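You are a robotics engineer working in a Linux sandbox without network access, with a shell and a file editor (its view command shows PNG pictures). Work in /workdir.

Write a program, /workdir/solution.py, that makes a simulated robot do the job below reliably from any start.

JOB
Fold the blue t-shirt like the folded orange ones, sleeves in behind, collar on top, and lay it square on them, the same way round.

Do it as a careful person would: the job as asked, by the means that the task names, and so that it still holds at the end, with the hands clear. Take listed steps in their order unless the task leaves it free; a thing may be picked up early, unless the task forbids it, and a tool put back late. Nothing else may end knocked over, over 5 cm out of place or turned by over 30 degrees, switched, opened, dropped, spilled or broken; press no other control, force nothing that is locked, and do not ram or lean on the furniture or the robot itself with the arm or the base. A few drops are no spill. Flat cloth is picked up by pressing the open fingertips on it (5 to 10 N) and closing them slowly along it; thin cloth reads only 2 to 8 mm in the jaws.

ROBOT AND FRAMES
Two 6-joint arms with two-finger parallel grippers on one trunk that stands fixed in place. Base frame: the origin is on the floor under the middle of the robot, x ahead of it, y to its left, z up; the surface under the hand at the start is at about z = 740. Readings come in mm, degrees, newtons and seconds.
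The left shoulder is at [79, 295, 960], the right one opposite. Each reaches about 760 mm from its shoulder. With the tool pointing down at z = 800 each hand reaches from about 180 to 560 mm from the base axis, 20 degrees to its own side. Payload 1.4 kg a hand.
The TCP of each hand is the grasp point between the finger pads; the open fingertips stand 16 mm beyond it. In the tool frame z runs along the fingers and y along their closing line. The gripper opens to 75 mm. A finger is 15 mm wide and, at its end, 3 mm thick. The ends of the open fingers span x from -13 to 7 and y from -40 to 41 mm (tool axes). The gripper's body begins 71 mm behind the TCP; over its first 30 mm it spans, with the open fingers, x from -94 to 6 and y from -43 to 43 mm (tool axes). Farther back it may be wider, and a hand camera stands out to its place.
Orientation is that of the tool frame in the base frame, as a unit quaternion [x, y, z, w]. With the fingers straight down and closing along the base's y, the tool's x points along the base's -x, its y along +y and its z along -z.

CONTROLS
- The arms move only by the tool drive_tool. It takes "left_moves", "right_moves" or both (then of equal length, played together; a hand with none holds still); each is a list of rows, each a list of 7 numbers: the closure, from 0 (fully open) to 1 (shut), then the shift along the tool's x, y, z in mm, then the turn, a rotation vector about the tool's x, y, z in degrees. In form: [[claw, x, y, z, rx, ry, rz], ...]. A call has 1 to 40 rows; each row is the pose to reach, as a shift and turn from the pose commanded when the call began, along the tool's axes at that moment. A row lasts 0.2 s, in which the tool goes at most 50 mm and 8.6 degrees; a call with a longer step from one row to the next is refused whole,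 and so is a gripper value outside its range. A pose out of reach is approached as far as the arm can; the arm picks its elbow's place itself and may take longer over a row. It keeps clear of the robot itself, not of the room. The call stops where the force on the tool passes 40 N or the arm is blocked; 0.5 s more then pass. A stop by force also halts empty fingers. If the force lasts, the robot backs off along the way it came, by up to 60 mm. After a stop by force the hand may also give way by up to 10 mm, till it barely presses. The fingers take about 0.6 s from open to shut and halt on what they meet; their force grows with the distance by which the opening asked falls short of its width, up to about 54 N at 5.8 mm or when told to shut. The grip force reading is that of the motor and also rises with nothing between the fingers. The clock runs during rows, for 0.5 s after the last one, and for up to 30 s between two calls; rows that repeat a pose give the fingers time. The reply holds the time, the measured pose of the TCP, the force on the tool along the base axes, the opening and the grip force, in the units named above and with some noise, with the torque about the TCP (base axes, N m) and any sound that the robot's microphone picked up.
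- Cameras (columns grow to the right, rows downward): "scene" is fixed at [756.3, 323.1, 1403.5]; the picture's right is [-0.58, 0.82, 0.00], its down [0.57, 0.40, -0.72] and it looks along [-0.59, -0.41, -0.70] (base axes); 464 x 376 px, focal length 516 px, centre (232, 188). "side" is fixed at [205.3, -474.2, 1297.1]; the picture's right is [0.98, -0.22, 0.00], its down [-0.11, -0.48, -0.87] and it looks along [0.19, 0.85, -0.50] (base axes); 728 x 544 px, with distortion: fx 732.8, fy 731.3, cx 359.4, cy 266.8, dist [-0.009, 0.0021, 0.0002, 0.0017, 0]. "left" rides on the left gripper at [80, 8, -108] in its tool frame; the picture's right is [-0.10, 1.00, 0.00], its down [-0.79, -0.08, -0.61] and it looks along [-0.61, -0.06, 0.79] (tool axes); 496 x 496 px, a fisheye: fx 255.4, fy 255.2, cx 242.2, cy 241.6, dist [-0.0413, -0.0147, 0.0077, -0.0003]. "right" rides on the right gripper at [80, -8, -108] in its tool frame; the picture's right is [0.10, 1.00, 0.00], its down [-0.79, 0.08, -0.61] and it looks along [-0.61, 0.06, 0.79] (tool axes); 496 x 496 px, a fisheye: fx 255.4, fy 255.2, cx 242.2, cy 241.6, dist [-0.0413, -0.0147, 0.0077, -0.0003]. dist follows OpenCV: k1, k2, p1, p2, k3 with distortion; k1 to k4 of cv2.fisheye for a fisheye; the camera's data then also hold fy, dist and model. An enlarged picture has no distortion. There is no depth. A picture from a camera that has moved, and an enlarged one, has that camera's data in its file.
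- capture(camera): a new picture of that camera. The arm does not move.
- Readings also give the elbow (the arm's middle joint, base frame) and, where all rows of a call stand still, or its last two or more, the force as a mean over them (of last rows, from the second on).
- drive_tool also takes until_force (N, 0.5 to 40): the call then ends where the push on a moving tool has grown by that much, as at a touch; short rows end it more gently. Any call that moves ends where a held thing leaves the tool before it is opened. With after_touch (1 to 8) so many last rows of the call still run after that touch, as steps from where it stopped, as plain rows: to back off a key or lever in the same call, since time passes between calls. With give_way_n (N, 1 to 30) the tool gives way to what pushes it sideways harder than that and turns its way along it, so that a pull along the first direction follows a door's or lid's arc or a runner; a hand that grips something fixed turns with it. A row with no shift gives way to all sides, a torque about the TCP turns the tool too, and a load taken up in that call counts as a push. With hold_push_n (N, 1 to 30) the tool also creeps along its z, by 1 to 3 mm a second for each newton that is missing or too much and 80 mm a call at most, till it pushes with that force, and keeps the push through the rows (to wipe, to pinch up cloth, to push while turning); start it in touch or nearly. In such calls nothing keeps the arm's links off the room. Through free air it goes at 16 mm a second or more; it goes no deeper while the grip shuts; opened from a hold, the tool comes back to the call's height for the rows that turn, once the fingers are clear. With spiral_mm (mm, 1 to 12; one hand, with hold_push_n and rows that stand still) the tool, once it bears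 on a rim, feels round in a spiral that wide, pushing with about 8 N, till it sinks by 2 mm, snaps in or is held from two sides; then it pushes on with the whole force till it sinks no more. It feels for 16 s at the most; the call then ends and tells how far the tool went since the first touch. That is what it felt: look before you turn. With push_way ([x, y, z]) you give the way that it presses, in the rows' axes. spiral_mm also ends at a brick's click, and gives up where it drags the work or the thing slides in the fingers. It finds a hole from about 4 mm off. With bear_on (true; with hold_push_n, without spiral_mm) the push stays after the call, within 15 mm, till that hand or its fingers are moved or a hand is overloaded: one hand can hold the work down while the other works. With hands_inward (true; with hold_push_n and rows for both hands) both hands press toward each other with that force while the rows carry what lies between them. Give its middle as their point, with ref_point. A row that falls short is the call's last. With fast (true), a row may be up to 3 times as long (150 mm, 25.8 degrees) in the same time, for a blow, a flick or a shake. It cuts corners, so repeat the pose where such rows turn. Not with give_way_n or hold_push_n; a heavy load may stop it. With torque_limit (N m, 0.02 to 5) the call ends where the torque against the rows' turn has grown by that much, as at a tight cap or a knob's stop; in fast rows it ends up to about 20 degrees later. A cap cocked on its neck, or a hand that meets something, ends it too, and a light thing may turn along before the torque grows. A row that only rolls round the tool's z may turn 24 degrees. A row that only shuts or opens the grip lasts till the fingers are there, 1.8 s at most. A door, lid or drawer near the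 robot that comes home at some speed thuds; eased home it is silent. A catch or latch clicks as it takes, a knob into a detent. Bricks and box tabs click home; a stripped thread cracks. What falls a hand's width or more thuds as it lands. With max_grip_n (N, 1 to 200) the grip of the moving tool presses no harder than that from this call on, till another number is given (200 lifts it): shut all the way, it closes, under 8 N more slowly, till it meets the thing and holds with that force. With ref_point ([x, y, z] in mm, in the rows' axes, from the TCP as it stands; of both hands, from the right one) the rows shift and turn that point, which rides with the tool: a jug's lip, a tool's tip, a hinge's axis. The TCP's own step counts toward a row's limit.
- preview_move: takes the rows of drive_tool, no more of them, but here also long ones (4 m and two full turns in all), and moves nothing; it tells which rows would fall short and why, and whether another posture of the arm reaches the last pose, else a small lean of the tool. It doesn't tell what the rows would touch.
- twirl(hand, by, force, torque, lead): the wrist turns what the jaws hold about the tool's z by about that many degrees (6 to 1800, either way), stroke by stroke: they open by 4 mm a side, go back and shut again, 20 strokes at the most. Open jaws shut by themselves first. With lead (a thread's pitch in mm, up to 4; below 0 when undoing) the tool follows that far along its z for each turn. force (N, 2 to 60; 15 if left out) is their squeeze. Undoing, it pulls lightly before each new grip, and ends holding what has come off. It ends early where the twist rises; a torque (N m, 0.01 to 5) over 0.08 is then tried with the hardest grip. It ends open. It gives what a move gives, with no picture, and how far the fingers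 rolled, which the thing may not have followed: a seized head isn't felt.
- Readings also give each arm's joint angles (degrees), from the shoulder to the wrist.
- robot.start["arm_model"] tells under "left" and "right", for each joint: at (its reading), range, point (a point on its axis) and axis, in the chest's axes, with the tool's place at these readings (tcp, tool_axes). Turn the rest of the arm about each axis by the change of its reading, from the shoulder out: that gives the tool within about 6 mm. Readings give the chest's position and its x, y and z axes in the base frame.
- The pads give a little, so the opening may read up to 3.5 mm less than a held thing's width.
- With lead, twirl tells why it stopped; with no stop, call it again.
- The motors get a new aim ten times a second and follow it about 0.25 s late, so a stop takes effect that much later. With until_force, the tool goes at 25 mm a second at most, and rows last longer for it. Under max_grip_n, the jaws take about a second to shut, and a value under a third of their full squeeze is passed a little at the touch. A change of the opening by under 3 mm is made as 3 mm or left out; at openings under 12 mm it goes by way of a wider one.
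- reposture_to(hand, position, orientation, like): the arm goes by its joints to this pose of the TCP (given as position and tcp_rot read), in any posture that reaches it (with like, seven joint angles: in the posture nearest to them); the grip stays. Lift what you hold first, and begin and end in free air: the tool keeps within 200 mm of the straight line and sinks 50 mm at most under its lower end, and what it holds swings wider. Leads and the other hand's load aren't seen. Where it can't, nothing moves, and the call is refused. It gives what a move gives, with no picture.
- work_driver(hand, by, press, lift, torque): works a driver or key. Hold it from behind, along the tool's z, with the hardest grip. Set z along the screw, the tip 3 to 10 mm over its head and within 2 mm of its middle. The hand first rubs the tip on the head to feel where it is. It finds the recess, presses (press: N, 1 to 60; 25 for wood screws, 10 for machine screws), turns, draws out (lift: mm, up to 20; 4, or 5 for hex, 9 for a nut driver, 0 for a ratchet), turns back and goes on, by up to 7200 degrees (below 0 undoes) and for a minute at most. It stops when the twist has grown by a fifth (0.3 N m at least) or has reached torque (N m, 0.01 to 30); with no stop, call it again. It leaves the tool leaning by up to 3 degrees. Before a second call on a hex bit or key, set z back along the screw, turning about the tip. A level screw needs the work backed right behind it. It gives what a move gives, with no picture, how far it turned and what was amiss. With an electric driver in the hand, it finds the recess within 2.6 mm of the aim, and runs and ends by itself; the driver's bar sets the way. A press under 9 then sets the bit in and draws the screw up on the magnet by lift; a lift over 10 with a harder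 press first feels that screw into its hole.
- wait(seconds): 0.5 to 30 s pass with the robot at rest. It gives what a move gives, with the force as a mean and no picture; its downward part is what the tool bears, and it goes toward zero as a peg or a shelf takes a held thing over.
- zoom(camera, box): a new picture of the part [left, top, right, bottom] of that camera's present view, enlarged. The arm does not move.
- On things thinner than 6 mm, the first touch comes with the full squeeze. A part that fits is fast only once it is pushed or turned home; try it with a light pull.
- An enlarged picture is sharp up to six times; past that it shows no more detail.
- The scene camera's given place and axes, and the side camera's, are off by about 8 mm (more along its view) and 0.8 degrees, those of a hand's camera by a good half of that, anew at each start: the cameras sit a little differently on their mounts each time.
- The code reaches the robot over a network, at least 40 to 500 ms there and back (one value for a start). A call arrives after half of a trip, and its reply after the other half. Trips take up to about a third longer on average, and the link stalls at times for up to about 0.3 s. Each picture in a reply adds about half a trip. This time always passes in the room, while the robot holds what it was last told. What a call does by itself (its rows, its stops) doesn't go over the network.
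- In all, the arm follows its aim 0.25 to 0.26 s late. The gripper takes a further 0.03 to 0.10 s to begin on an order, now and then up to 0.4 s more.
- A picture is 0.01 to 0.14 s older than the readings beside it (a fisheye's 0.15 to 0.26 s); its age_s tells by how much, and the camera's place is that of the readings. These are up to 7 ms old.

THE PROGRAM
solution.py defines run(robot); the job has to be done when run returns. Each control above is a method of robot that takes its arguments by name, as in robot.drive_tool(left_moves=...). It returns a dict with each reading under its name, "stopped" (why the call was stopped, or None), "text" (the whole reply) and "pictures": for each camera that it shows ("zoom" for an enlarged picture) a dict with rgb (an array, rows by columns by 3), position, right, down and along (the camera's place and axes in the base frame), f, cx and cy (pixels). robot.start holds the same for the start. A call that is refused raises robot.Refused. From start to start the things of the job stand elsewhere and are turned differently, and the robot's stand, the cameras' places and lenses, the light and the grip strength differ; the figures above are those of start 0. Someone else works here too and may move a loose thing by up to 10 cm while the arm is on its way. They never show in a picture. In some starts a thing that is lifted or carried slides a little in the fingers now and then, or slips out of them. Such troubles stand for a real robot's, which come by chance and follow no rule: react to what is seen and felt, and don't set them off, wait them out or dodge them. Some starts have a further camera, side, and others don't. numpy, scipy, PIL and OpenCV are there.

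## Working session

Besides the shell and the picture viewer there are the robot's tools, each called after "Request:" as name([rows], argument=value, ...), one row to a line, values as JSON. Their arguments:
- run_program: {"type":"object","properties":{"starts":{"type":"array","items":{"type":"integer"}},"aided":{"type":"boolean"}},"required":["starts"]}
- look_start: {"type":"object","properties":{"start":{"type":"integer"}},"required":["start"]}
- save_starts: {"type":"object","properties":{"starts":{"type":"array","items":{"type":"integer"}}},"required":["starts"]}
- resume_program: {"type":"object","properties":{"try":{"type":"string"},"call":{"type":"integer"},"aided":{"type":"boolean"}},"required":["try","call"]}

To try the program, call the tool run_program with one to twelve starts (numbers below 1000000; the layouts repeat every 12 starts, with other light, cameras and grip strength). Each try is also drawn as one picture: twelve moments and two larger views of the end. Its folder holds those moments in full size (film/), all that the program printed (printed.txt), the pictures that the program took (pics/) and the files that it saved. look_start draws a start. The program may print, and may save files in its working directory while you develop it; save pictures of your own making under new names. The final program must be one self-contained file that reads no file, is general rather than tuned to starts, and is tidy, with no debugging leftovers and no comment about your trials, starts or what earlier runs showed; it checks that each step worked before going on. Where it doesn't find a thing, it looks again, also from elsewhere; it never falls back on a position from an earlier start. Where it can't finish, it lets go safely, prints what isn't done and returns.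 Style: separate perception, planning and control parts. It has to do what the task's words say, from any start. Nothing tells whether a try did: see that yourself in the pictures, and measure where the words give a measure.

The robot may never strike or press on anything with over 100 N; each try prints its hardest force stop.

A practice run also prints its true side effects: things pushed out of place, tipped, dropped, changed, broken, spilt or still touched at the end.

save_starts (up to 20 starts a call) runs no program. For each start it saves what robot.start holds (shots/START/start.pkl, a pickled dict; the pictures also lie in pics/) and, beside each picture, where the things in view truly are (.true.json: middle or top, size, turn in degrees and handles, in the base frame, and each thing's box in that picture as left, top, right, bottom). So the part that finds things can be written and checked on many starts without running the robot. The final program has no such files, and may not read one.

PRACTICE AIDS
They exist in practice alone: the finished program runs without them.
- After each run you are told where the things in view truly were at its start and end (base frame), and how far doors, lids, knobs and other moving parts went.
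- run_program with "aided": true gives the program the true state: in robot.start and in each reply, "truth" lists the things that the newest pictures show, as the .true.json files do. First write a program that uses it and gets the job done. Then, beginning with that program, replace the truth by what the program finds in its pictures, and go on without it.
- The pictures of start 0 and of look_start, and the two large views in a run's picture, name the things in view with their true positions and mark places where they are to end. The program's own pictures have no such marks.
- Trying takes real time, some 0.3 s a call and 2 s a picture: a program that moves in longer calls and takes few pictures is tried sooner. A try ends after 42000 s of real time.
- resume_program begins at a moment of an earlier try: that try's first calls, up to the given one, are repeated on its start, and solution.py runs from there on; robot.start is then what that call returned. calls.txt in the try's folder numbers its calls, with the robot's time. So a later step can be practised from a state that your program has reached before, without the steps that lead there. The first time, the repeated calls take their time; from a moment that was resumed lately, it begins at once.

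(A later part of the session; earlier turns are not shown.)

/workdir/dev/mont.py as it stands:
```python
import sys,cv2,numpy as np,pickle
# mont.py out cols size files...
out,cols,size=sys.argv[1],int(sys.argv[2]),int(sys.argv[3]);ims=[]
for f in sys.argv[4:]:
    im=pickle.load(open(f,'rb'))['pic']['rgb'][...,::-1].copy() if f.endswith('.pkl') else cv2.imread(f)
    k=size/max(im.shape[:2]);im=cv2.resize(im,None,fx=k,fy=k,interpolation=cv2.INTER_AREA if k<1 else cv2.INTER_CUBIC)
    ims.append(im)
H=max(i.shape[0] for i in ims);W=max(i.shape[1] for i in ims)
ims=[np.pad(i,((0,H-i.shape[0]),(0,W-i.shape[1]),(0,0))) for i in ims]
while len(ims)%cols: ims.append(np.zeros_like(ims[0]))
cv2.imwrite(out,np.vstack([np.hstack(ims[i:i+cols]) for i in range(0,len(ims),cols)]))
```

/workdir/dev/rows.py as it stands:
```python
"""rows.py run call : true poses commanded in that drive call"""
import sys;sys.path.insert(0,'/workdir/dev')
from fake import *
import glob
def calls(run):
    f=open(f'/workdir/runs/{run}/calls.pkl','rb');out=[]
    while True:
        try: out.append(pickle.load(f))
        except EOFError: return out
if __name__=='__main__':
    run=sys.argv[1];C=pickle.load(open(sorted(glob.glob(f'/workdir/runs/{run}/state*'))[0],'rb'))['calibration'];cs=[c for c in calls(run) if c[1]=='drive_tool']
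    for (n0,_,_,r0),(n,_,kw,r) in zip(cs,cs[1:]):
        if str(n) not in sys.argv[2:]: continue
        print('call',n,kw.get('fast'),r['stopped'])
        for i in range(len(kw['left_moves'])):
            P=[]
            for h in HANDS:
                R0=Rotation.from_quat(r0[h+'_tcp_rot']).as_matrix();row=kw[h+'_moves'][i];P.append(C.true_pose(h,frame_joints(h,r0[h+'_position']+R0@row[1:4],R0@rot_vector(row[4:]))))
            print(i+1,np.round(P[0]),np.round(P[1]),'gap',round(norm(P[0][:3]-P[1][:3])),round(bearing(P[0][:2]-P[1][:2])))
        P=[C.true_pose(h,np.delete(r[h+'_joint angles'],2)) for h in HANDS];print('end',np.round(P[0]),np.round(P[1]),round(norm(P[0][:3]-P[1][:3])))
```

```bash
cd /workdir; sed -n 286,366p src/f_steps.py; cat dev/trial.py | head -80; cat dev/shoves.py dev/pl.py
```

```text
    def home(self):
        """A good place to lay the shirt, however it is held."""
        return self.lay(Hold("outline"), 400.0, 1)

    def fold_costs(self):
        """With the collar at either hand, the costs of making the first long fold trailing ahead and toward the robot."""
        return {hand: [self.lay(Hold("fold", hang=WING_HANG + TOP_FOLD, collar=hand), 425.0, trail).cost for trail in (1, -1)]
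                for hand in HANDS}

    def collar_hand(self):
        """The side on which the collar has to lie for the folds; as a rule that toward the robot's middle."""
        return min(HANDS, key=lambda hand: np.mean(self.fold_costs[hand]) + SIDE[hand] * self.home.span.middle[1] / 300)

    def handicap(self, hold):
        """The cost of a hold that leaves the collar on the other side."""
        return (hold.upper_hand != self.collar_hand) * abs(hold.upright) * TURNABOUT_COST * (3 if hold.kind == "fold" else 1)

    @staticmethod
    def _spans(gap, turns, step):
        angle, x, y = (a.ravel() for a in np.meshgrid(turns, np.arange(80.0, 720, step), np.arange(-640.0, 641, step)))
        return Span(np.c_[x, y], angle, gap)

    def _lay_costs(self, hold, spans, trail, yaws):
        """For each span, the cost and the travel of laying there; `yaws` gives a hand's choice of yaws at a place."""
        def cost(height, ahead):
            return sum(self.reach(hand, height).cost(place, *yaws(hand, place))
                       for hand in HANDS for place in [spans.place(hand, trail * ahead)])

        hang, (shortfall, twist) = hold.hang, hold.leeway
        travels = hang + np.array([25.0, 0, -25, -55, -90, -130])
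        starts = np.array([cost(50 * round(hang / 50 + 0.4), travel) + ((hang + 25 - travel) / shortfall) ** 2
                           + brushing(spans.moved(trail * travel), twist) for travel in travels])
        cloth = Rectangle(spans.moved(trail * 0.37 * hang).middle, spans.angle, 0.84 * hang, spans.gap + 30)
        costs = cost(12, 0) + cost(12, -20 - hold.stroke) + starts.min(0) + overhang(self.table, cloth.corners()).sum(0)
        if self.space.pile:
            costs += crowding(swept(spans, trail, hang), self.space.pile)
        return costs, trail * travels[starts.argmin(0)]

    def _pinch_costs(self, spans, *closings):
        return sum(self.reach_past_pile(hand, 0).cost(place, *(closing + turn for closing in closings for turn in (90, -90)))
                   + 4 * overhang(self.table, place, 25) for hand in HANDS for place in [spans.place(hand)])

    def _sequels(self, hold, spans, trail):
        """Where the hands may pinch next after a lay at these spans, with the play that they have there and a cost."""
        if hold.kind == "hem":
            across = spans.angle + 90 * SIDE[self.collar_hand]
            return [(Span(spans.place(hand, 5 - gap / 2), across, gap), 30, (410 - gap) / 35) for hand in HANDS for gap in (410, 385, 360)]
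        if hold.kind == "seam" and self.handicap(hold):
            hem = spans.moved(wider=10).place(OTHER[hold.upper_hand], 140 * trail)
            return [(Span(hem, spans.angle + turn, 290), 60, 0.0) for turn in (90, -90)]
        if hold.lengthwise:
            beyond = hold.hang - SLEEVE_TIP[0] + TOP_FOLD - (15 if hold.collar else 0)
            return [(spans.moved(trail * beyond, 425 - spans.gap), 0, 0.0)]
        return [(spans.moved(trail * 300, 320 - spans.gap), 60, 0.0)]

    def lay(self, hold, gap, trail):
        """Where to lay the held shirt so that the hold which is likely to follow is in reach."""
        spans = self._spans(gap, np.arange(-60.0, 61, 5), 20)
        costs, travels = self._lay_costs(hold, spans, trail, lambda hand, place: (
            (spans.angle + 90, spans.angle - 90) if hold.lengthwise else [outward(hand, place)]))
        sequels = self._sequels(hold, spans, trail)
        reaches = np.array([extra + self._pinch_costs(after, *(after.angle + np.c_[-play:play + 1:30])) for after, play, extra in sequels])
        costs += (0.3 if hold.kind == "outline" else 1.0) * reaches.min(0)
        if not hold.collar:
            costs += sum(np.interp(self.table.outside(spans.place(hand)), [-35, 10], [0, BRINK_COST]) for hand in HANDS)

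        def closeness(i):
            """What it costs besides that the arms come close to each other in the next pinch."""
            if hold.collar:
                middle = spans.pick(i).moved(trail * (HEM_FOLD - GRIP)).middle
                return min(self.halving_cost(middle, spans.angle[i] + 90 * SIDE[hold.collar]), TOWING_COST)
            if len(sequels) == 1:
                return 0.0
            return min(cheapest(reaches[:, i] - reaches[:, i].min(), lambda k: self._pinch_cost(sequels[k][0].pick(i), sequels[k][1]) / 3, 3)[1], 4.0)

        index, cost = cheapest(costs, closeness, 1500 if hold.collar else 100)
        return Lay(spans.pick(index), travels[index], cost)
"""dev wrapper: runs the job with logs, drawings and saved states"""
from dbg import *
import sol,glob
from sol import *
from kit import mine
def mosaic(pictures,centre,z,half=380,cell=1.5):
    g=Grid(centre-half,centre+half,cell);best=np.full(g.shape,-1e9);im=np.zeros((*g.shape,3),np.float32)
    for p in pictures:
        px=g.pixels(p,z);ok=sample(~grow(shrink(p.robot(),2),4),px)>.9
        w=np.where(ok,-norm(g.points-p.position[:2])*(1 if p.fisheye is not None else .3),-1e8);u=w>best;im[u]=sample(p.rgb,px)[u];best[u]=w[u]
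    im=np.clip(im*1.25,0,255).astype(np.uint8)[...,::-1].transpose(1,0,2)[::-1,::-1].copy()
    return im,lambda P:np.round(g.shape[0]-1-g.to_cells(np.asarray(P)[...,:2])[...,::-1]).astype(np.int32)
def slim(p): return dict(hand=p.hand,joints=p.joints,rgb=cv2.imencode(".jpg",np.clip(p.rgb,0,255).astype(np.uint8),[cv2.IMWRITE_JPEG_QUALITY,96,cv2.IMWRITE_JPEG_SAMPLING_FACTOR,cv2.IMWRITE_JPEG_SAMPLING_FACTOR_444])[1],cx=p.centre[0],cy=p.centre[1],f=p.focal[0],fy=p.focal[1],dist=p.fisheye,model='fisheye' if p.fisheye is not None else '',position=p.position,axes=p.axes)
def fat(d):
    if d['rgb'].ndim<3: d={**d,'rgb':cv2.imdecode(d['rgb'],1)}
    p=Picture(d['hand'],d,d['joints']);p.position,p.axes=d['position'],d['axes'];return p
def f0(x): return np.round(x).astype(int).tolist()
def rect(r): return f'c{f0(r.centre)} a{r.angle:.1f} L{r.length:.0f} W{r.width:.0f}'
class View:
    "the newest top view, drawn on as plans are made"
    im=None
    @classmethod
    def save(c):
        if c.im is not None: cv2.imwrite(c.name,c.im)
    @classmethod
    def poly(c,P,col=(0,0,255),closed=True):
        if c.im is not None: cv2.polylines(c.im,[c.T(P)],closed,col,1);c.save()
    @classmethod
    def mark(c,p,t='',col=(0,255,0)):
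        if c.im is not None: q=tuple(c.T(p).tolist());cv2.circle(c.im,q,3,col,-1);cv2.putText(c.im,t,(q[0]+5,q[1]-3),0,.45,col,1);c.save()
    @classmethod
    def text(c,t):
        if c.im is not None: c.line+=16;cv2.putText(c.im,t,(4,c.line),0,.5,(0,0,0),3);cv2.putText(c.im,t,(4,c.line),0,.5,(255,255,255),1);c.save()
_Survey=sol.Survey
class Survey(_Survey):
    def __init__(s,pictures,*a): super().__init__(pictures,*a);s.pictures=pictures
sol.Survey=Survey
def wrapfn(owner,name,after):
    old=getattr(owner,name)
    def new(*a,**k): t=time.time();r=old(*a,**k);after(r,*a,**k);return r
    setattr(owner,name,new)
def said(*a): log('>>',*a)
def _lie(r,s,survey,laid):
    said('lie score',round(s.spread.score),'origin',f0(s.spread.origin),'angle',round(s.spread.angle),'wings',round(s.wing(1),2),round(s.wing(-1),2),'face',survey.face_up);View.poly(s.spread.on_table(SHIRT));View.text(f'fit {s.spread.score:.0f}')
wrapfn(sol.Lie,'__init__',_lie)
def _spreading(r,s,lie,holds,start):
    if not r: return said('NO HOLD')
    holds=sorted(holds,key=lambda h:h.cost);h,poses,lay=r;col=h.collar;said('HOLD',h.kind,round(h.cost,1),'rank',[x.cost for x in holds].index(h.cost),'up',round(float(h.upright),1),[s.collar_hand[0]],'gap',round(norm(h.spots[0]-h.spots[1])),'slack',True,'lay',f0(lay.span.middle),lay.span.angle,round(lay.travel),round(lay.cost,1),col,'| first',[(x.kind,round(float(x.cost),1)) for x in holds[:5]]);View.text(f'{h.kind} {h.cost:.1f} {col or ""} {lay.travel:.0f}')
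wrapfn(sol.Planner,'spreading',_spreading)
wrapfn(sol.Planner,'packet_lay',lambda r,*a:said('packet lay',f0(r.span.middle),r.span.angle,round(r.travel),round(r.cost,1),f0(r.span.yaws)))

wrapfn(_Survey,'box',lambda r,s,up:(said('box',rect(r),'ragged',round(r.outside(s.outline).max()),round(r.outside(s.outline).min())),View.poly(r.corners(),(0,255,255)),View.text(rect(r))))
wrapfn(_Survey,'frame',lambda r,s,up:said('frame',rect(r)))
wrapfn(sol.Planner,'pile_lay',lambda r,*a:said('pile lay',f0(r[0].span.middle),round(float(r[0].span.angle)),round(r[0].span.gap),round(r[1])))
def prof(S,B): return [round(np.ptp(S.shape.stretch(B.point(a*B.length,0),left_of(B.along)))) for a in(-.42,-.2,0,.2,.38)]
def _flaw(name):
    def f(r,S,B,*a): said(name,round(float(r),2),'w',prof(S,B),'bounds',f0(S.bounds(B)),'out',round(B.outside(S.outline).max()),'fill',round(S.area/np.ptp(S.bounds(B),axis=0).prod(),2),'print',f0(B.local(S.print_centre)),'crease',round(S.crease_area(B.point(B.length/2,0))));View.text(f'{name} {r:.2f}')
    wrapfn(sol,name,f)
for n in('strip_flaw','packet_flaw','stack_flaw'): _flaw(n)
class Trial(Job):
    def __init__(s,robot):
        super().__init__(robot);s.robot=robot;s.k=0;s.step='start'
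    def survey(s,poses,colour,heights):
        S=super().survey(poses,colour,heights);s.k+=1;b=blue(s.robot.truth);tag=f'{s.k:02d}_{s.step}_{colour.__name__.replace("blue_or_orange","both")}'
        pickle.dump(dict(pictures=[slim(p) for p in S.pictures],table=s.calibration.table,heights=heights,truth=s.robot.truth,pile=s.space.pile,laid=s.laid,yaw=bearing(mine(s.calibration,[1,0,0])),call=s.robot.n),open(f'look_{tag}.pkl','wb'))
        small=heights!=FLAT and s.step!='halve'
        View.im,View.T=mosaic(S.pictures,S.centre if S.found else np.array([450,0.]),TABLE_Z+heights[-1],*((200,.8) if small else (375,1.5)));View.name=f'top_{tag}.png';View.line=0;View.text(f's{start_no()} {tag}')
        if S.found: View.poly(S.outline,(255,255,255))
        if colour is Picture.blue:
            if s.space.pile: View.poly(s.space.pile.corners(),(0,128,255))
            if b and 'own_corners' in b:
                for p,n in zip(b['own_corners']+[b['neck']],['H0','H1','S0','S1','N']): View.mark(mine(s.calibration,p),n,(0,255,255))
        said('LOOK',tag,'area',int(S.area),'print',int(S.print_area),'cut',S.cut_off,'centre',f0(S.centre) if S.found else None,{k:v for k,v in (b or {}).items() if k in('lies_open','top_z')+(() if heights==FLAT else('corners',))})
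        if heights not in(FLAT,FOLDED): said('truth',[(t['name'][:8],f0(mine(s.calibration,t['centre'])),t.get('yaw'),t.get('tilt')) for t in s.robot.seen if 'shirt' in t['name']])
        return S
    def pinch(s,poses,*a):
        for h,p in poses.items(): View.mark(p,h[0].upper())
        try: super().pinch(poses,*a)
        finally: said('pinch',*[(h[0],f0(p[[0,1,3,4]]),'err',f0((s.arms.pose(h)-p)[:3]),s.arms.opening(h)) for h,p in poses.items()])
    def pull_taut(s,span,height): r=super().pull_taut(span,height);said('taut',round(span.gap),'->',round(r));return r
"all shoves of some runs: planned and measured result"
import sys,re,glob,numpy as np
num=lambda s:np.array([float(x) for x in re.findall(r'-?\d+\.?\d*',s)])
for run in sys.argv[1:]:
  for d in sorted(glob.glob(f'/workdir/runs/{run}*')):
    cur=None
    for l in open(d+'/log.txt'):
        if l.startswith('>> shove'):
            if cur: print(cur)
            m=re.match(r">> shove (\w+)\(hand='(\w+)', (.*?)\) from (.*?) to (.*?) goal (.*?W\d+) (\[.*?\]) (\[.*?\])",l)
            a,b,p,q=num(m[4]),num(m[5]),num(m[7]),num(m[8]);sh=np.array([79,295 if m[2]=='left' else -295])
            way=p[3]+180 if m[1]=='Pusher' and not p[5] else np.degrees(np.arctan2(*(q-p)[1::-1]))
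            cur=f'{d[14:].replace("start","")} {m[1][0]}{m[2][0]} t{p[4]:.0f} l{p[5]:.0f} side{(way-a[2]+180)%360-180:.0f} r{np.linalg.norm(p[:2]-sh):.0f}-{np.linalg.norm(q[:2]-sh):.0f} {a[:3].round().astype(int).tolist()}->{b[:3].round().astype(int).tolist()}';got=False
        elif cur and 'passed its limit' in l and l.startswith('#'): cur+=' STOP'+re.search(r'row (\d+)',l)[1]+':'+re.search(r'limit at (\d+)',l)[1]
        elif cur and not got and (l.startswith('>> pile c') or l.startswith('>> frame') and 'restore' in step): cur+=f' err {(num(l)[:3]-b[:3]).round().astype(int).tolist()}';got=True
        elif l.startswith('>> STEP'): step=l
    if cur: print(cur)
"pile history with truth: pl.py RUN start [max]"
import sys,re,numpy as np
num=lambda s:np.array([float(x) for x in re.findall(r'-?\d+\.?\d*',s)])
I=lambda a:','.join(str(int(round(x))) for x in a)
n=0;cur=''
for l in open(f'/workdir/runs/{sys.argv[1]}_start{sys.argv[2]}/log.txt'):
    if l.startswith('>> STEP'): step=l.split()[2][:3]+l.split()[4]
    if l.startswith('>> shove'):
        print(cur);n+=1
        if len(sys.argv)>3 and n>int(sys.argv[3]): cur='';break
        m=re.match(r">> shove (\w+)\(hand='(\w+)', (.*?)\) from (.*?) to (.*?) goal (.*?W\d+) (\[.*?\]) (\[.*?\])",l)
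        a,b,g,p,q=num(m[4]),num(m[5]),num(m[6]),num(m[7]),num(m[8]);sh=np.array([79,295 if m[2]=='left' else -295])
        ah=re.search(r'ahead=(-?\d+)',m[3])
        cur=f'{step} {m[1][0]}{m[2][0]} t{p[4]:.0f} {"a"+ah[1] if ah else "l%d"%p[5]} r{np.linalg.norm(p[:2]-sh):.0f} {I(a[:3])}>{I(b[:3])}'+(f'>>{I(g[:3])}' if np.abs(g-b).max()>3 else '');got=0
    elif 'passed its limit' in l and l.startswith('#'): cur+=' STOP'
    elif l.startswith('>> truth') and cur and not got:
        t=[x for x in eval(l[9:]) if x[0][0]=='f'];cur+=' T '+' | '.join(f'{"ul"[x[1][2]<760]}{I(x[1][:2])},{x[2]+90:.0f}' for x in t);got=1
    elif l.startswith('>> pile c') and cur and got==1: cur+=' slip '+I(num(l)[-2:])+' '+I(num(l)[3:5]);got=2
    elif l.startswith('>> PRINT') and 'flaws' not in l: cur+=' !'+l[9:60].strip()
print(cur)
```

```bash
cd /workdir/dev; python3 pl.py 048 200 60 2>&1 | tail -70; python3 shoves.py 048 2>&1 | tail -90
```

```text
sta214 Pr t-12 l10 r413 105,-692,-30>218,-696,2>>373,-541,64 T u207,-691,8 | l203,-685,5 slip -1,-10 242,225
sta228 Pr t-8 l0 r448 215,-683,8>363,-599,39>>446,-451,70 T u377,-620,35 | l379,-622,32 slip -2,-10 238,222
sta244 Dr t15 a-10 r442 381,-608,35>357,-533,24>>373,-300,-8 T u339,-528,42 | l338,-528,39 slip -4,-9 237,222
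sta258 Pr t-14 l0 r351 344,-517,42>313,-550,52 T u308,-563,54 | l302,-554,52 slip -5,-9 236,222
sta272 Pr t-14 l0 r413 315,-550,55>447,-317,30 !stack: a hand fell short T u466,-355,38 | l469,-356,35 slip -3,-9 238,217
sta288 Pr t-12 l10 r302 463,-344,38>497,-315,32 T u505,-325,29 | l506,-322,26 slip -5,-8 238,216
res326 Pr t-12 l-10 r447 503,-314,29>499,-428,3>>352,-595,-50 T u490,-416,-12 | l505,-365,6
res334 Pr t-8 l0 r460 488,-401,-11>402,-565,-45>>239,-652,-79 T u406,-575,-51
res342 Pr t-12 l-22 r479 401,-548,-53>297,-591,-58>>190,-625,-63 T l329,-639,-50
res350 Pr t-14 l0 r427 316,-601,-50>116,-703,-40 T 
res358 Pr t-14 l0 r446 197,-740,-37>159,-765,-41 T l190,-793,-46
res366 Pr t-14 l0 r457 184,-764,-45>157,-778,-44 T l184,-801,-47
res374 Pr t-14 l0 r457 179,-770,-47>152,-784,-44 T l177,-807,-47
res382 Pr t-12 l-22 r509 172,-776,-47>71,-800,-71>>-32,-781,-95 T l89,-860,-69
048_185 Pl t-12 l-33 side-93 r521-593 [619, -7, 26]->[658, -81, 30] err [7, 6, 6]
048_185 Dr t41 l0 side-96 r620-641 [665, -75, 35]->[715, -167, 35] err [-5, 13, -7]
048_185 Dr t41 l0 side112 r628-600 [710, -153, 27]->[683, -127, 29] err [3, -11, -2]
048_185 Dr t37 l0 side105 r610-578 [686, -138, 27]->[642, -91, 24] err [7, -6, 5]
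048_185 Dr t37 l0 side108 r609-568 [649, -97, 30]->[594, -46, 30] err [7, -10, 4]
048_185 Dr t30 l0 side97 r563-540 [601, -56, 34]->[542, 11, 26] err [4, 4, 15]
048_185 Pr t-12 l33 side93 r518-491 [546, 15, 40]->[532, 58, 30] err [20, -11, -1]
048_185 Pl t-14 l0 side-0 r473-501 [541, 44, 30]->[593, 74, 30] err [16, 14, -5]
048_188 Pr t-12 l10 side-0 r410-480 [106, -690, -30]->[219, -695, 1] err [-1, 5, 12]
048_188 Pr t-12 l10 side-8 r482-496 [218, -690, 13]->[291, -647, 36] err [-3, 6, 10]
048_188 Pr t-12 l10 side-3 r485-446 [288, -641, 46]->[339, -558, 59] err [-1, 14, 2]
048_188 Pr t-14 l0 side0 r425-288 [338, -544, 62]->[443, -332, 29] err [15, -28, 8]
048_188 Dr t15 l0 side85 r372-324 [458, -360, 37]->[434, -322, 29] err [-16, 15, 16]
048_188 Pr t-14 l0 side-90 r268-282 [418, -307, 44]->[429, -318, 44] err [-4, 2, -2]
048_188 Pr t-14 l0 side-90 r308-346 [425, -316, 43]->[444, -340, 36] err [2, 2, -2]
048_188 Pr t-12 l22 side94 r422-380 [446, -338, 34]->[437, -310, 28] err [3, -6, -3]
048_188 Pr t-8 l0 side90 r422-258 [440, -315, 26]->[381, -181, -15] err [13, 0, 1]
048_188 Pr t-8 l0 side-90 r405-285 [382, -173, -11]->[319, -389, -21] err [18, -8, -5]
048_188 Pr t-14 l0 side-90 r312-275 [327, -387, -24]->[223, -543, -32] err [18, -5, -5]
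048_188 Pr t-14 l0 side-90 r275-326 [233, -537, -34]->[107, -686, -34] STOP19:43 err [51, 4, -5]
048_188 Pr t-14 l0 side-90 r341-349 [151, -670, -36]->[115, -697, -34] err [23, -9, -3]
048_191 Pr t-12 l22 side90 r505-533 [553, -275, -20]->[550, -193, -1] err [3, -3, 1]
048_191 Pr t-14 l0 side90 r476-467 [553, -196, 0]->[519, -34, 0] err [12, -14, 0]
048_191 Pr t-14 l0 side90 r472-480 [531, -48, 0]->[531, -33, 0] err [-2, -3, 2]
048_191 Pl t-12 l-33 side-88 r503-577 [529, -36, 3]->[529, -148, -2] err [12, 8, -2]
048_191 Pl t-12 l-33 side-76 r550-651 [532, -139, -5]->[542, -259, -10] err [0, 13, 0]
048_191 Pr t-14 l0 side90 r463-499 [533, -243, -11]->[524, -64, 5] err [8, -3, 2]
048_191 Pr t-14 l0 side90 r449-480 [533, -67, 8]->[544, 38, -7] err [-18, -9, 10]
048_191 Pl t-12 l-33 side-81 r472-532 [532, 29, 1]->[540, -66, -3] err [-11, 14, -1]
048_191 Pl t-12 l-33 side-93 r543-583 [535, -53, -6]->[510, -148, -11] err [3, 16, -2]
048_191 Pl t-12 l-22 side-98 r570-605 [519, -134, -14]->[486, -234, -10] err [8, 13, 4]
048_191 Pr t-12 l-10 side-3 r341-427 [500, -222, -7]->[563, -262, -21] err [-18, 4, -3]
048_196 Pr t-14 l0 side90 r349-336 [116, -591, -67]->[316, -493, -36] err [-25, 12, 5]
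048_196 Pr t-14 l0 side90 r332-320 [291, -481, -32]->[374, -290, -3] err [0, 2, 3]
048_196 Pr t-14 l0 side-90 r347-343 [374, -288, 0]->[302, -488, -40] err [2, 8, 2]
048_196 Pr t-14 l0 side-90 r342-336 [308, -482, -41]->[122, -603, -72] err [24, -8, 2]
048_196 Pr t-14 l0 side-90 r373-330 [148, -614, -74]->[58, -611, -74] err [14, -15, 4]
048_196 Pr t-14 l0 side90 r418-380 [74, -629, -73]->[125, -598, -68] err [-14, -12, 3]
048_197 Pl t-12 l-22 side-98 r523-608 [598, 71, 31]->[605, -33, 12] err [9, 14, -17]
048_197 Pl t-12 l-22 side-81 r511-601 [614, -19, -5]->[668, -125, 22] err [-5, 13, 12]
048_197 Pr t-12 l-22 side-98 r573-576 [663, -112, 35]->[690, -148, 39] err [-2, 6, 3]
048_197 Dr t37 l0 side96 r606-562 [692, -144, 42]->[640, -102, 36] err [2, 2, 8]
048_197 Dr t30 l0 side89 r581-539 [642, -100, 44]->[576, -29, 31] err [-1, 0, 21]
048_197 Dr t30 l0 side84 r521-494 [575, -29, 52]->[531, 11, 32] err [-13, 24, 26]
048_197 Pr t-14 l0 side-90 r469-512 [519, 35, 59]->[577, 20, 56] err [5, -11, -3]
048_197 Pr t-12 l10 side12 r473-528 [567, 8, 54]->[591, 63, 54] err [17, 4, 0]
048_197 Pl t-12 l22 side36 r541-494 [594, 67, 56]->[611, 108, 42] err [2, -5, -3]
048_197 Pl t-12 l-33 side-105 r502-583 [613, 103, 39]->[651, -11, 33] err [4, 14, -6]
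048_197 Pl t-12 l-33 side-103 r573-621 [655, 3, 28]->[673, -62, 28] err [6, 9, -1]
048_197 Pl t-12 l-33 side-99 r605-667 [679, -53, 27]->[708, -122, 30] err [6, 9, 2]
048_197 Dr t41 l0 side104 r628-605 [717, -115, 32]->[690, -92, 31] err [1, -3, 3]
048_197 Dr t37 l0 side105 r611-586 [691, -95, 34]->[661, -70, 32] err [3, -1, 3]
048_197 Dr t37 l0 side104 r617-576 [664, -71, 35]->[607, -22, 28] err [4, -6, 10]
048_197 Dr t30 l0 side104 r586-545 [611, -28, 38]->[540, 27, 30] err [7, -4, 16]
048_197 Dl t30 l0 side172 r560-537 [547, 23, 46]->[512, -5, 42] err [2, 4, 1]
048_197 Pr t-12 l22 side92 r473-437 [513, -1, 43]->[497, 57, 24] err [23, -11, 5]
048_197 Pl t-14 l0 side-0 r394-410 [507, 40, 22]->[536, 47, 17] err [-15, 2, 12]
048_197 Pl t-14 l0 side0 r396-469 [507, 43, 23]->[595, 63, 27] err [8, 15, 16]
048_200 Pr t-12 l10 side0 r413-481 [105, -692, -30]->[218, -696, 2] err [-3, 13, 6]
048_200 Pr t-8 l0 side0 r448-470 [215, -683, 8]->[363, -599, 39] err [18, -9, -4]
048_200 Dr t15 l0 side73 r442-347 [381, -608, 35]->[357, -533, 24] err [-13, 16, 18]
048_200 Pr t-14 l0 side180 r351-302 [344, -517, 42]->[313, -550, 52] err [2, 0, 2]
048_200 Pr t-14 l0 side0 r413-293 [315, -550, 55]->[447, -317, 30] err [16, -27, 8]
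048_200 Pr t-12 l10 side18 r302-320 [463, -344, 38]->[497, -315, 32] err [6, 1, -3]
048_200 Pr t-12 l-10 side-98 r447-490 [503, -314, 29]->[499, -428, 3] err [8, 17, -15]
048_200 Pr t-8 l0 side-90 r460-474 [488, -401, -11]->[402, -565, -45] err [6, -3, -10]
048_200 Pr t-12 l-22 side-99 r479-418 [401, -548, -53]->[297, -591, -58] err [27, -29, 6]
048_200 Pr t-14 l0 side-90 r427-364 [316, -601, -50]->[116, -703, -40] err [94, -54, 1]
048_200 Pr t-14 l0 side-90 r446-462 [197, -740, -37]->[159, -765, -41] err [35, -18, -6]
048_200 Pr t-14 l0 side-90 r457-456 [184, -764, -45]->[157, -778, -44] err [32, -11, -5]
048_200 Pr t-14 l0 side-90 r457-453 [179, -770, -47]->[152, -784, -44] err [29, -11, -5]
048_200 Pr t-12 l-22 side-97 r509-553 [172, -776, -47]->[71, -800, -71] err [22, -51, 0]
048_208 Pr t-14 l0 side90 r356-321 [117, -589, -67]->[300, -476, -37] err [-8, 4, 3]
048_208 Pr t-14 l0 side90 r316-338 [292, -472, -34]->[384, -304, 1] err [-16, -6, 6]
048_208 Pr t-14 l0 side-90 r311-302 [368, -310, 8]->[367, -415, 3] err [8, 8, -3]
048_208 Pr t-14 l0 side90 r363-320 [375, -407, 0]->[384, -318, 0] err [-7, 5, 4]
048_208 Pr t-14 l0 side-90 r295-291 [377, -313, 4]->[380, -328, 4] err [0, 5, -3]
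048_208 Pr t-14 l0 side-90 r348-368 [380, -324, 0]->[320, -489, -40] err [17, -10, -5]
048_208 Pr t-14 l0 side-90 r362-350 [325, -480, -47]->[189, -571, -77] err [15, -14, -1]
048_208 Pr t-14 l0 side-90 r331-274 [204, -562, -80]->[117, -585, -72] err [13, -25, -1]
048_209 Pl t-12 l-22 side-93 r531-604 [602, 72, 32]->[609, -2, 15] err [-7, 12, -8]
048_209 Pl t-12 l-22 side-91 r501-585 [602, 10, 6]->[650, -100, 28] err [6, 25, 13]
048_209 Pr t-12 l-22 side-100 r592-598 [656, -75, 41]->[696, -129, 44] err [-3, 4, 1]
048_209 Pr t-12 l-22 side-93 r581-607 [693, -125, 45]->[736, -166, 48] err [3, 6, 4]
048_209 Dr t41 l0 side89 r632-600 [744, -159, 52]->[715, -140, 48] err [1, -3, 4]
048_209 Dr t37 l0 side89 r608-574 [716, -143, 53]->[682, -121, 49] err [3, 0, 5]
048_209 Dr t37 l0 side88 r614-555 [685, -121, 54]->[625, -77, 41] err [-4, -6, 17]
048_209 Dr t30 l0 side80 r558-511 [621, -83, 58]->[560, -28, 39] err [-13, 5, 25]
048_209 Pr t-12 l-10 side-95 r450-493 [548, -22, 64]->[621, -39, 78] err [-6, 12, 10]
048_209 Pr t-12 l10 side28 r537-534 [612, -31, 86]->[612, 73, 58] err [21, -27, -2]
```

```bash
cd /workdir; grep -n -E "^#(3(2[6-9]|3[0-9]|4[0-2]))" runs/048_start200/log.txt | cut -c1-330; ls runs/048_start200/top_*restore* runs/048_start200/top_*inspect*; sed -n 80,140p dev/trial.py
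```

```text
377:#326 zoom right real=1
384:#328 drive_tool t=720.4 real=1/4659 rows=4 {'fast': False} L [244, 182, 1121] F[-1, 0, -2] w40.2 R [298, -313, 1098] F[-1, -1, -2] w39.9 
385:#329 capture right real=1
386:#330 zoom right real=1
392:#332 drive_tool t=726.8 real=2/4666 rows=16 {'fast': True} L [270, 360, 1123] F[0, -1, -2] w40.2 R [485, -145, 760] F[0, 2, 7] w0.0 
393:#334 drive_tool t=732.1 real=54/4720 rows=23 {'fast': False} L [270, 360, 1123] F[0, -1, 1] w40.2 R [568, -285, 899] F[-17, -2, -3] w0.0 
395:#336 drive_tool t=734.4 real=1/4721 rows=8 {'fast': True} L [244, 179, 1123] F[1, 1, -1] w40.2 R [293, -373, 1098] F[-1, 0, 0] w0.0 
396:#337 capture right real=1
397:#338 zoom right real=1
403:#340 drive_tool t=740.4 real=3/4729 rows=14 {'fast': True} L [271, 362, 1122] F[-1, 0, -2] w40.2 R [551, -255, 780] F[-8, -4, 11] w75.0 
404:#342 drive_tool t=747.6 real=82/4811 rows=31 {'fast': False} L [274, 361, 1137] F[0, 0, 0] w40.2 R [521, -492, 911] F[17, -4, 2] w75.0 
runs/048_start200/top_29_inspect_blue.png
runs/048_start200/top_30_inspect_both.png
runs/048_start200/top_31_restore_blue.png
runs/048_start200/top_32_restore_blue.png
runs/048_start200/top_33_restore_blue.png
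runs/048_start200/top_34_restore_blue.png
runs/048_start200/top_35_restore_blue.png
runs/048_start200/top_36_restore_blue.png
runs/048_start200/top_37_restore_blue.png
runs/048_start200/top_38_restore_blue.png
runs/048_start200/top_39_restore_blue.png
runs/048_start200/top_40_restore_blue.png
    def pull_taut(s,span,height): r=super().pull_taut(span,height);said('taut',round(span.gap),'->',round(r));return r
    def tow(s,t):
        said('tow',t.hand,[(f0(p),round(h),round(float(w))) for p,h,w in t.stops]);View.poly(np.array([p for p,_,_ in t.stops]),(0,255,0),False);super().tow(t)
    def shove(s,t):
        said('shove',t.pusher,'from',rect(s.space.pile),'to',rect(t.end),'goal',rect(t.goal),f0(t.poses[0]),f0(t.poses[-1]));View.poly(t.poses,(0,255,0),False);super().shove(t)
    def look_at_pile(s,*a): super().look_at_pile(*a);said('pile',rect(s.space.pile),'slip',f0(s.slip))
    def pile_under(s,S): r=super().pile_under(S);said('under',rect(s.space.pile),'->',rect(r));return r
    def set_down(s): said('SET DOWN',traceback.format_exc(limit=-2));super().set_down()
    def store(s,name):
        d={k:v for k,v in s.__dict__.items() if k not in('arms','robot','planner','space','store')};d.update(aims=s.arms.aims,row=s.arms.row,pile=s.space.pile,next=name)
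        pickle.dump(d,open(f'state_{s.robot.n:03d}_{name}.pkl','wb'))
def stepper(name):
    def step(s,*a):
        if not a or name=='spread': s.store(name)
        s.step=name;said('STEP',name,'call',s.robot.n,'t',s.arms.reply['time_s']);return getattr(Job,name)(s,*a)
    step.__name__=name;setattr(Trial,name,step)
for n in ('fetch','spread','tuck','halve','stack','inspect','restore'): stepper(n)
class Timeout(BaseException): pass
def trial(robot,state=None,limit=7200,cls=None):
    robot=Spy(robot)
    if state: robot.start={**robot.start,'pictures':pickle.load(open('/workdir/shots/0/start.pkl','rb'))['pictures']}
    job=(cls or Trial)(robot);sol.print=lambda *a:said('PRINT',*a);t0=time.time();store=job.store
    def timed(name):
        store(name)
        if time.time()-t0>limit*(1 if len(glob.glob(os.getcwd().split('_start')[0]+'_start*/done.txt'))<10 else .7) and name in('spread','fetch'): raise Timeout
    job.store=timed
    try:
        if state:
            d=pickle.load(open(f'/workdir/runs/{state}.pkl','rb'));job.calibration=job.arms.calibration=job.space.calibration=d.pop('calibration')
            job.arms.aims,job.arms.row,job.space.pile,first=(d.pop(k) for k in('aims','row','pile','next'));job.__dict__.update(d);job.laid=job.laid if hasattr(job.laid,'ends') else None;job.pile_home=job.pile_home or job.space.pile;job.planner=Planner(job.space,job.pile_home);robot.n=int(state.split('state_')[1][:3])
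            job.go_on(getattr(job,first))
        else: job.do()
        said('DONE',job.undone,job.pile_astray)
    except Timeout: said('TIMEOUT')
    except Exception: said('FAILED',traceback.format_exc())
    open('done.txt','w');said('END',robot.truth);print(open('log.txt').read().count('STEP'),'steps',[l for l in open('log.txt') if l.startswith('>> ') and l[3:7] in('DONE','TIME','FAIL')])
_rows=sol.Route.rows
def rows(s):
    try: return _rows(s)
    except Unreachable:
        least,P=s._bend();m=s.space.margins(P);m[~np.array(s.slack).any((1,2))]=9;k,j=np.unravel_index(m.argmin(),m.shape)
        t=f"NO ROOM point {k}/{len(P)} {[h+n for h in 'LR' for n in ('1','2','3','4','5','6','body','below')][j] if j<16 else 'arms'} {least:.1f} {f0(P[k])} from {f0(P[0])} to {f0(P[-1])}"
        (said if 'runs' in os.getcwd() else print)(t);raise
sol.Route.rows=rows
_add_lay=sol.add_lay
def add_lay(route,span,travel,hang,rest,*a,**k):
    if span.toes is not None: said('lay start',[f0(p) for p in span.moved(travel).poses(route.space,hang).values()],'held',f0(span.tilts),'toes',f0(span.toes),'skews',f0(span.skews),'end',[f0(p) for p in span.poses(route.space,rest).values()])
    _add_lay(route,span,travel,hang,rest,*a,**k)
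sol.add_lay=add_lay
```

```bash
cd /workdir; python3 dev/mont.py /tmp/m.png 4 380 runs/048_start200/top_2[78]_*.png runs/048_start200/top_3[0-5]_*.png; sed -n 386,404p runs/048_start200/log.txt | cut -c1-300; cd dev; python3 rows.py 048_start200 332 334 | cut -c1-160
```

```text
#330 zoom right real=1
>> LOOK 31_restore_blue area 48568 print 4631 cut False centre [517, -311] {'corners': [[461.0, -454.0, 788.0], [677.0, -341.0, 785.0], [542.0, -183.0, 805.0], [371.0, -287.0, 789.0]], 'top_z': 822.0, 'lies_open': 0.28}
>> truth [('blue t-s', [507, -326, 795], None, None), ('folded o', [505, -325, 771], -61.0, 0), ('folded o', [506, -322, 750], -64.0, 0)]
>> box c[517, -313] a27.0 L227 W213 ragged 16 -14
>> frame c[524, -310] a27.0 L243 W213
>> shove Pusher(hand='right', width=0, tilt=-12, lean=10, cost=1.0) from c[503, -314] a29.0 L238 W216 to c[499, -428] a2.8 L238 W216 goal c[352, -595] a-49.5 L238 W216 [511, -179, 740, 119, -12, -10] [568, -325, 740, 90, -12, -10]
#332 drive_tool t=726.8 real=2/4666 rows=16 {'fast': True} L [270, 360, 1123] F[0, -1, -2] w40.2 R [485, -145, 760] F[0, 2, 7] w0.0 
#334 drive_tool t=732.1 real=54/4720 rows=23 {'fast': False} L [270, 360, 1123] F[0, -1, 1] w40.2 R [568, -285, 899] F[-17, -2, -3] w0.0 
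>> STEP restore call 334 t 732.1
#336 drive_tool t=734.4 real=1/4721 rows=8 {'fast': True} L [244, 179, 1123] F[1, 1, -1] w40.2 R [293, -373, 1098] F[-1, 0, 0] w0.0 
#337 capture right real=1
#338 zoom right real=1
>> LOOK 32_restore_blue area 48918 print 4612 cut False centre [502, -408] {'corners': [[369.0, -484.0, 788.0], [607.0, -535.0, 783.0], [605.0, -327.0, 804.0], [408.0, -297.0, 789.0]], 'top_z': 822.0, 'lies_open': 0.28}
>> truth [('blue t-s', [490, -419, 795], None, None), ('folded o', [490, -416, 771], -102.0, 0), ('folded o', [505, -365, 750], -84.0, 0)]
>> box c[499, -409] a-12.6 L228 W215 ragged 15 -15
>> frame c[507, -411] a-12.6 L243 W215
>> shove Pusher(hand='right', width=75.0, tilt=-8, lean=0, cost=0.4) from c[488, -401] a-10.7 L238 W216 to c[402, -565] a-44.8 L238 W216 goal c[239, -652] a-78.9 L238 W216 [539, -294, 740, 79, -8, 0] [498, -517, 740, 43, -8, 0]
#340 drive_tool t=740.4 real=3/4729 rows=14 {'fast': True} L [271, 362, 1122] F[-1, 0, -2] w40.2 R [551, -255, 780] F[-8, -4, 11] w75.0 
#342 drive_tool t=747.6 real=82/4811 rows=31 {'fast': False} L [274, 361, 1137] F[0, 0, 0] w40.2 R [521, -492, 911] F[17, -4, 2] w75.0 
call 332 True None
1 [ 259.  198. 1106.  -28.   31.   -0.] [ 334. -291. 1058.   14.   27.    0.] gap 497 99
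2 [ 267.  220. 1106.  -22.   31.   -0.] [ 359. -276. 1032.   29.   23.   -0.] gap 509 100
3 [ 276.  242. 1106.  -16.   31.   -0.] [ 385. -260. 1006.   44.   20.   -0.] gap 524 102
4 [ 285.  265. 1107.  -10.   30.   -0.] [ 411. -244.  981.   59.   16.   -1.] gap 540 104
5 [ 284.  289. 1107.   -3.   31.   -0.] [ 432. -220.  955.   74.   12.   -1.] gap 551 106
6 [ 283.  313. 1107.    3.   31.   -0.] [ 453. -195.  929.   89.    8.   -1.] gap 565 108
7 [ 282.  337. 1107.    9.   30.   -0.] [ 475. -171.  903.  104.    4.   -1.] gap 580 111
8 [ 281.  362. 1107.   15.   30.   -0.] [ 496. -146.  877.  119.   -0.   -1.] gap 597 113
9 [ 281.  362. 1107.   15.   30.   -0.] [ 497. -146.  792.  119.  -12.  -11.] gap 635 113
10 [ 281.  362. 1107.   15.   30.   -0.] [ 497. -146.  777.  119.  -12.  -11.] gap 643 113
11 [ 281.  362. 1107.   15.   30.   -0.] [ 498. -146.  770.  119.  -12.  -11.] gap 647 113
12 [ 281.  362. 1107.   15.   30.   -0.] [ 498. -146.  762.  119.  -12.  -11.] gap 650 113
13 [ 281.  362. 1107.   15.   30.   -0.] [ 498. -146.  755.  119.  -12.  -11.] gap 655 113
14 [ 281.  362. 1107.   15.   30.   -0.] [ 498. -146.  747.  119.  -12.  -11.] gap 659 113
15 [ 281.  362. 1107.   15.   30.   -0.] [ 486. -147.  734.  119.  -11.   -8.] gap 663 112
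16 [ 281.  362. 1107.   15.   30.   -0.] [ 473. -149.  721.  119.   -9.   -6.] gap 668 111
end [ 279.  359. 1108.   15.   30.   -0.] [ 488. -150.  736.  119.  -11.   -9.] 664
call 334 False None
1 [ 279.  359. 1107.   15.   30.   -0.] [ 512. -146.  763.  120.  -14.  -14.] gap 655 115
2 [ 279.  359. 1107.   15.   30.   -0.] [ 517. -156.  763.  120.  -14.  -14.] gap 664 115
3 [ 279.  359. 1107.   15.   30.   -0.] [ 522. -165.  763.  120.  -14.  -14.] gap 673 115
4 [ 279.  359. 1107.   15.   30.   -0.] [ 527. -174.  764.  120.  -14.  -14.] gap 682 115
5 [ 279.  359. 1107.   15.   30.   -0.] [ 534. -185.  764.  117.  -14.  -14.] gap 693 115
6 [ 279.  359. 1107.   15.   30.   -0.] [ 541. -197.  765.  115.  -13.  -14.] gap 704 115
7 [ 279.  359. 1107.   15.   30.   -0.] [ 548. -208.  765.  113.  -13.  -14.] gap 715 115
8 [ 279.  359. 1107.   15.   30.   -0.] [ 555. -219.  766.  110.  -13.  -14.] gap 727 116
9 [ 279.  359. 1107.   15.   30.   -0.] [ 560. -232.  766.  108.  -13.  -14.] gap 738 115
10 [ 279.  359. 1107.   15.   30.   -0.] [ 565. -244.  766.  105.  -13.  -14.] gap 750 115
11 [ 279.  359. 1107.   15.   30.   -0.] [ 569. -256.  766.  103.  -13.  -14.] gap 761 115
12 [ 279.  359. 1107.   15.   30.   -0.] [ 574. -268.  767.  100.  -12.  -14.] gap 773 115
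13 [ 279.  359. 1107.   15.   30.   -0.] [ 577. -281.  767.   98.  -12.  -14.] gap 784 115
14 [ 279.  359. 1107.   15.   30.   -0.] [ 580. -294.  767.   95.  -12.  -14.] gap 796 115
15 [ 279.  359. 1107.   15.   30.   -0.] [ 583. -307.  767.   93.  -12.  -14.] gap 808 115
16 [ 279.  359. 1107.   15.   30.   -0.] [ 585. -320.  767.   91.  -12.  -14.] gap 819 114
17 [ 279.  359. 1107.   15.   30.   -0.] [ 585. -320.  767.   91.  -12.  -14.] gap 819 114
18 [ 279.  359. 1107.   15.   30.   -0.] [ 585. -320.  767.   91.  -12.  -14.] gap 819 114
19 [ 279.  359. 1107.   15.   30.   -0.] [ 585. -304.  772.   91.   -9.  -14.] gap 804 115
20 [ 279.  359. 1107.   15.   30.   -0.] [ 584. -288.  777.   91.   -6.  -14.] gap 788 115
21 [ 279.  359. 1107.   15.   30.   -0.] [ 582. -288.  817.   91.   -4.  -12.] gap 771 115
22 [ 279.  359. 1107.   15.   30.   -0.] [ 579. -288.  857.   91.   -2.  -11.] gap 756 115
23 [ 279.  359. 1107.   15.   30.   -0.] [ 576. -289.  897.   91.    0.   -9.] gap 743 115
end [ 279.  359. 1108.   15.   30.   -0.] [ 569. -289.  875.   90.   -0.   -6.] 747
```

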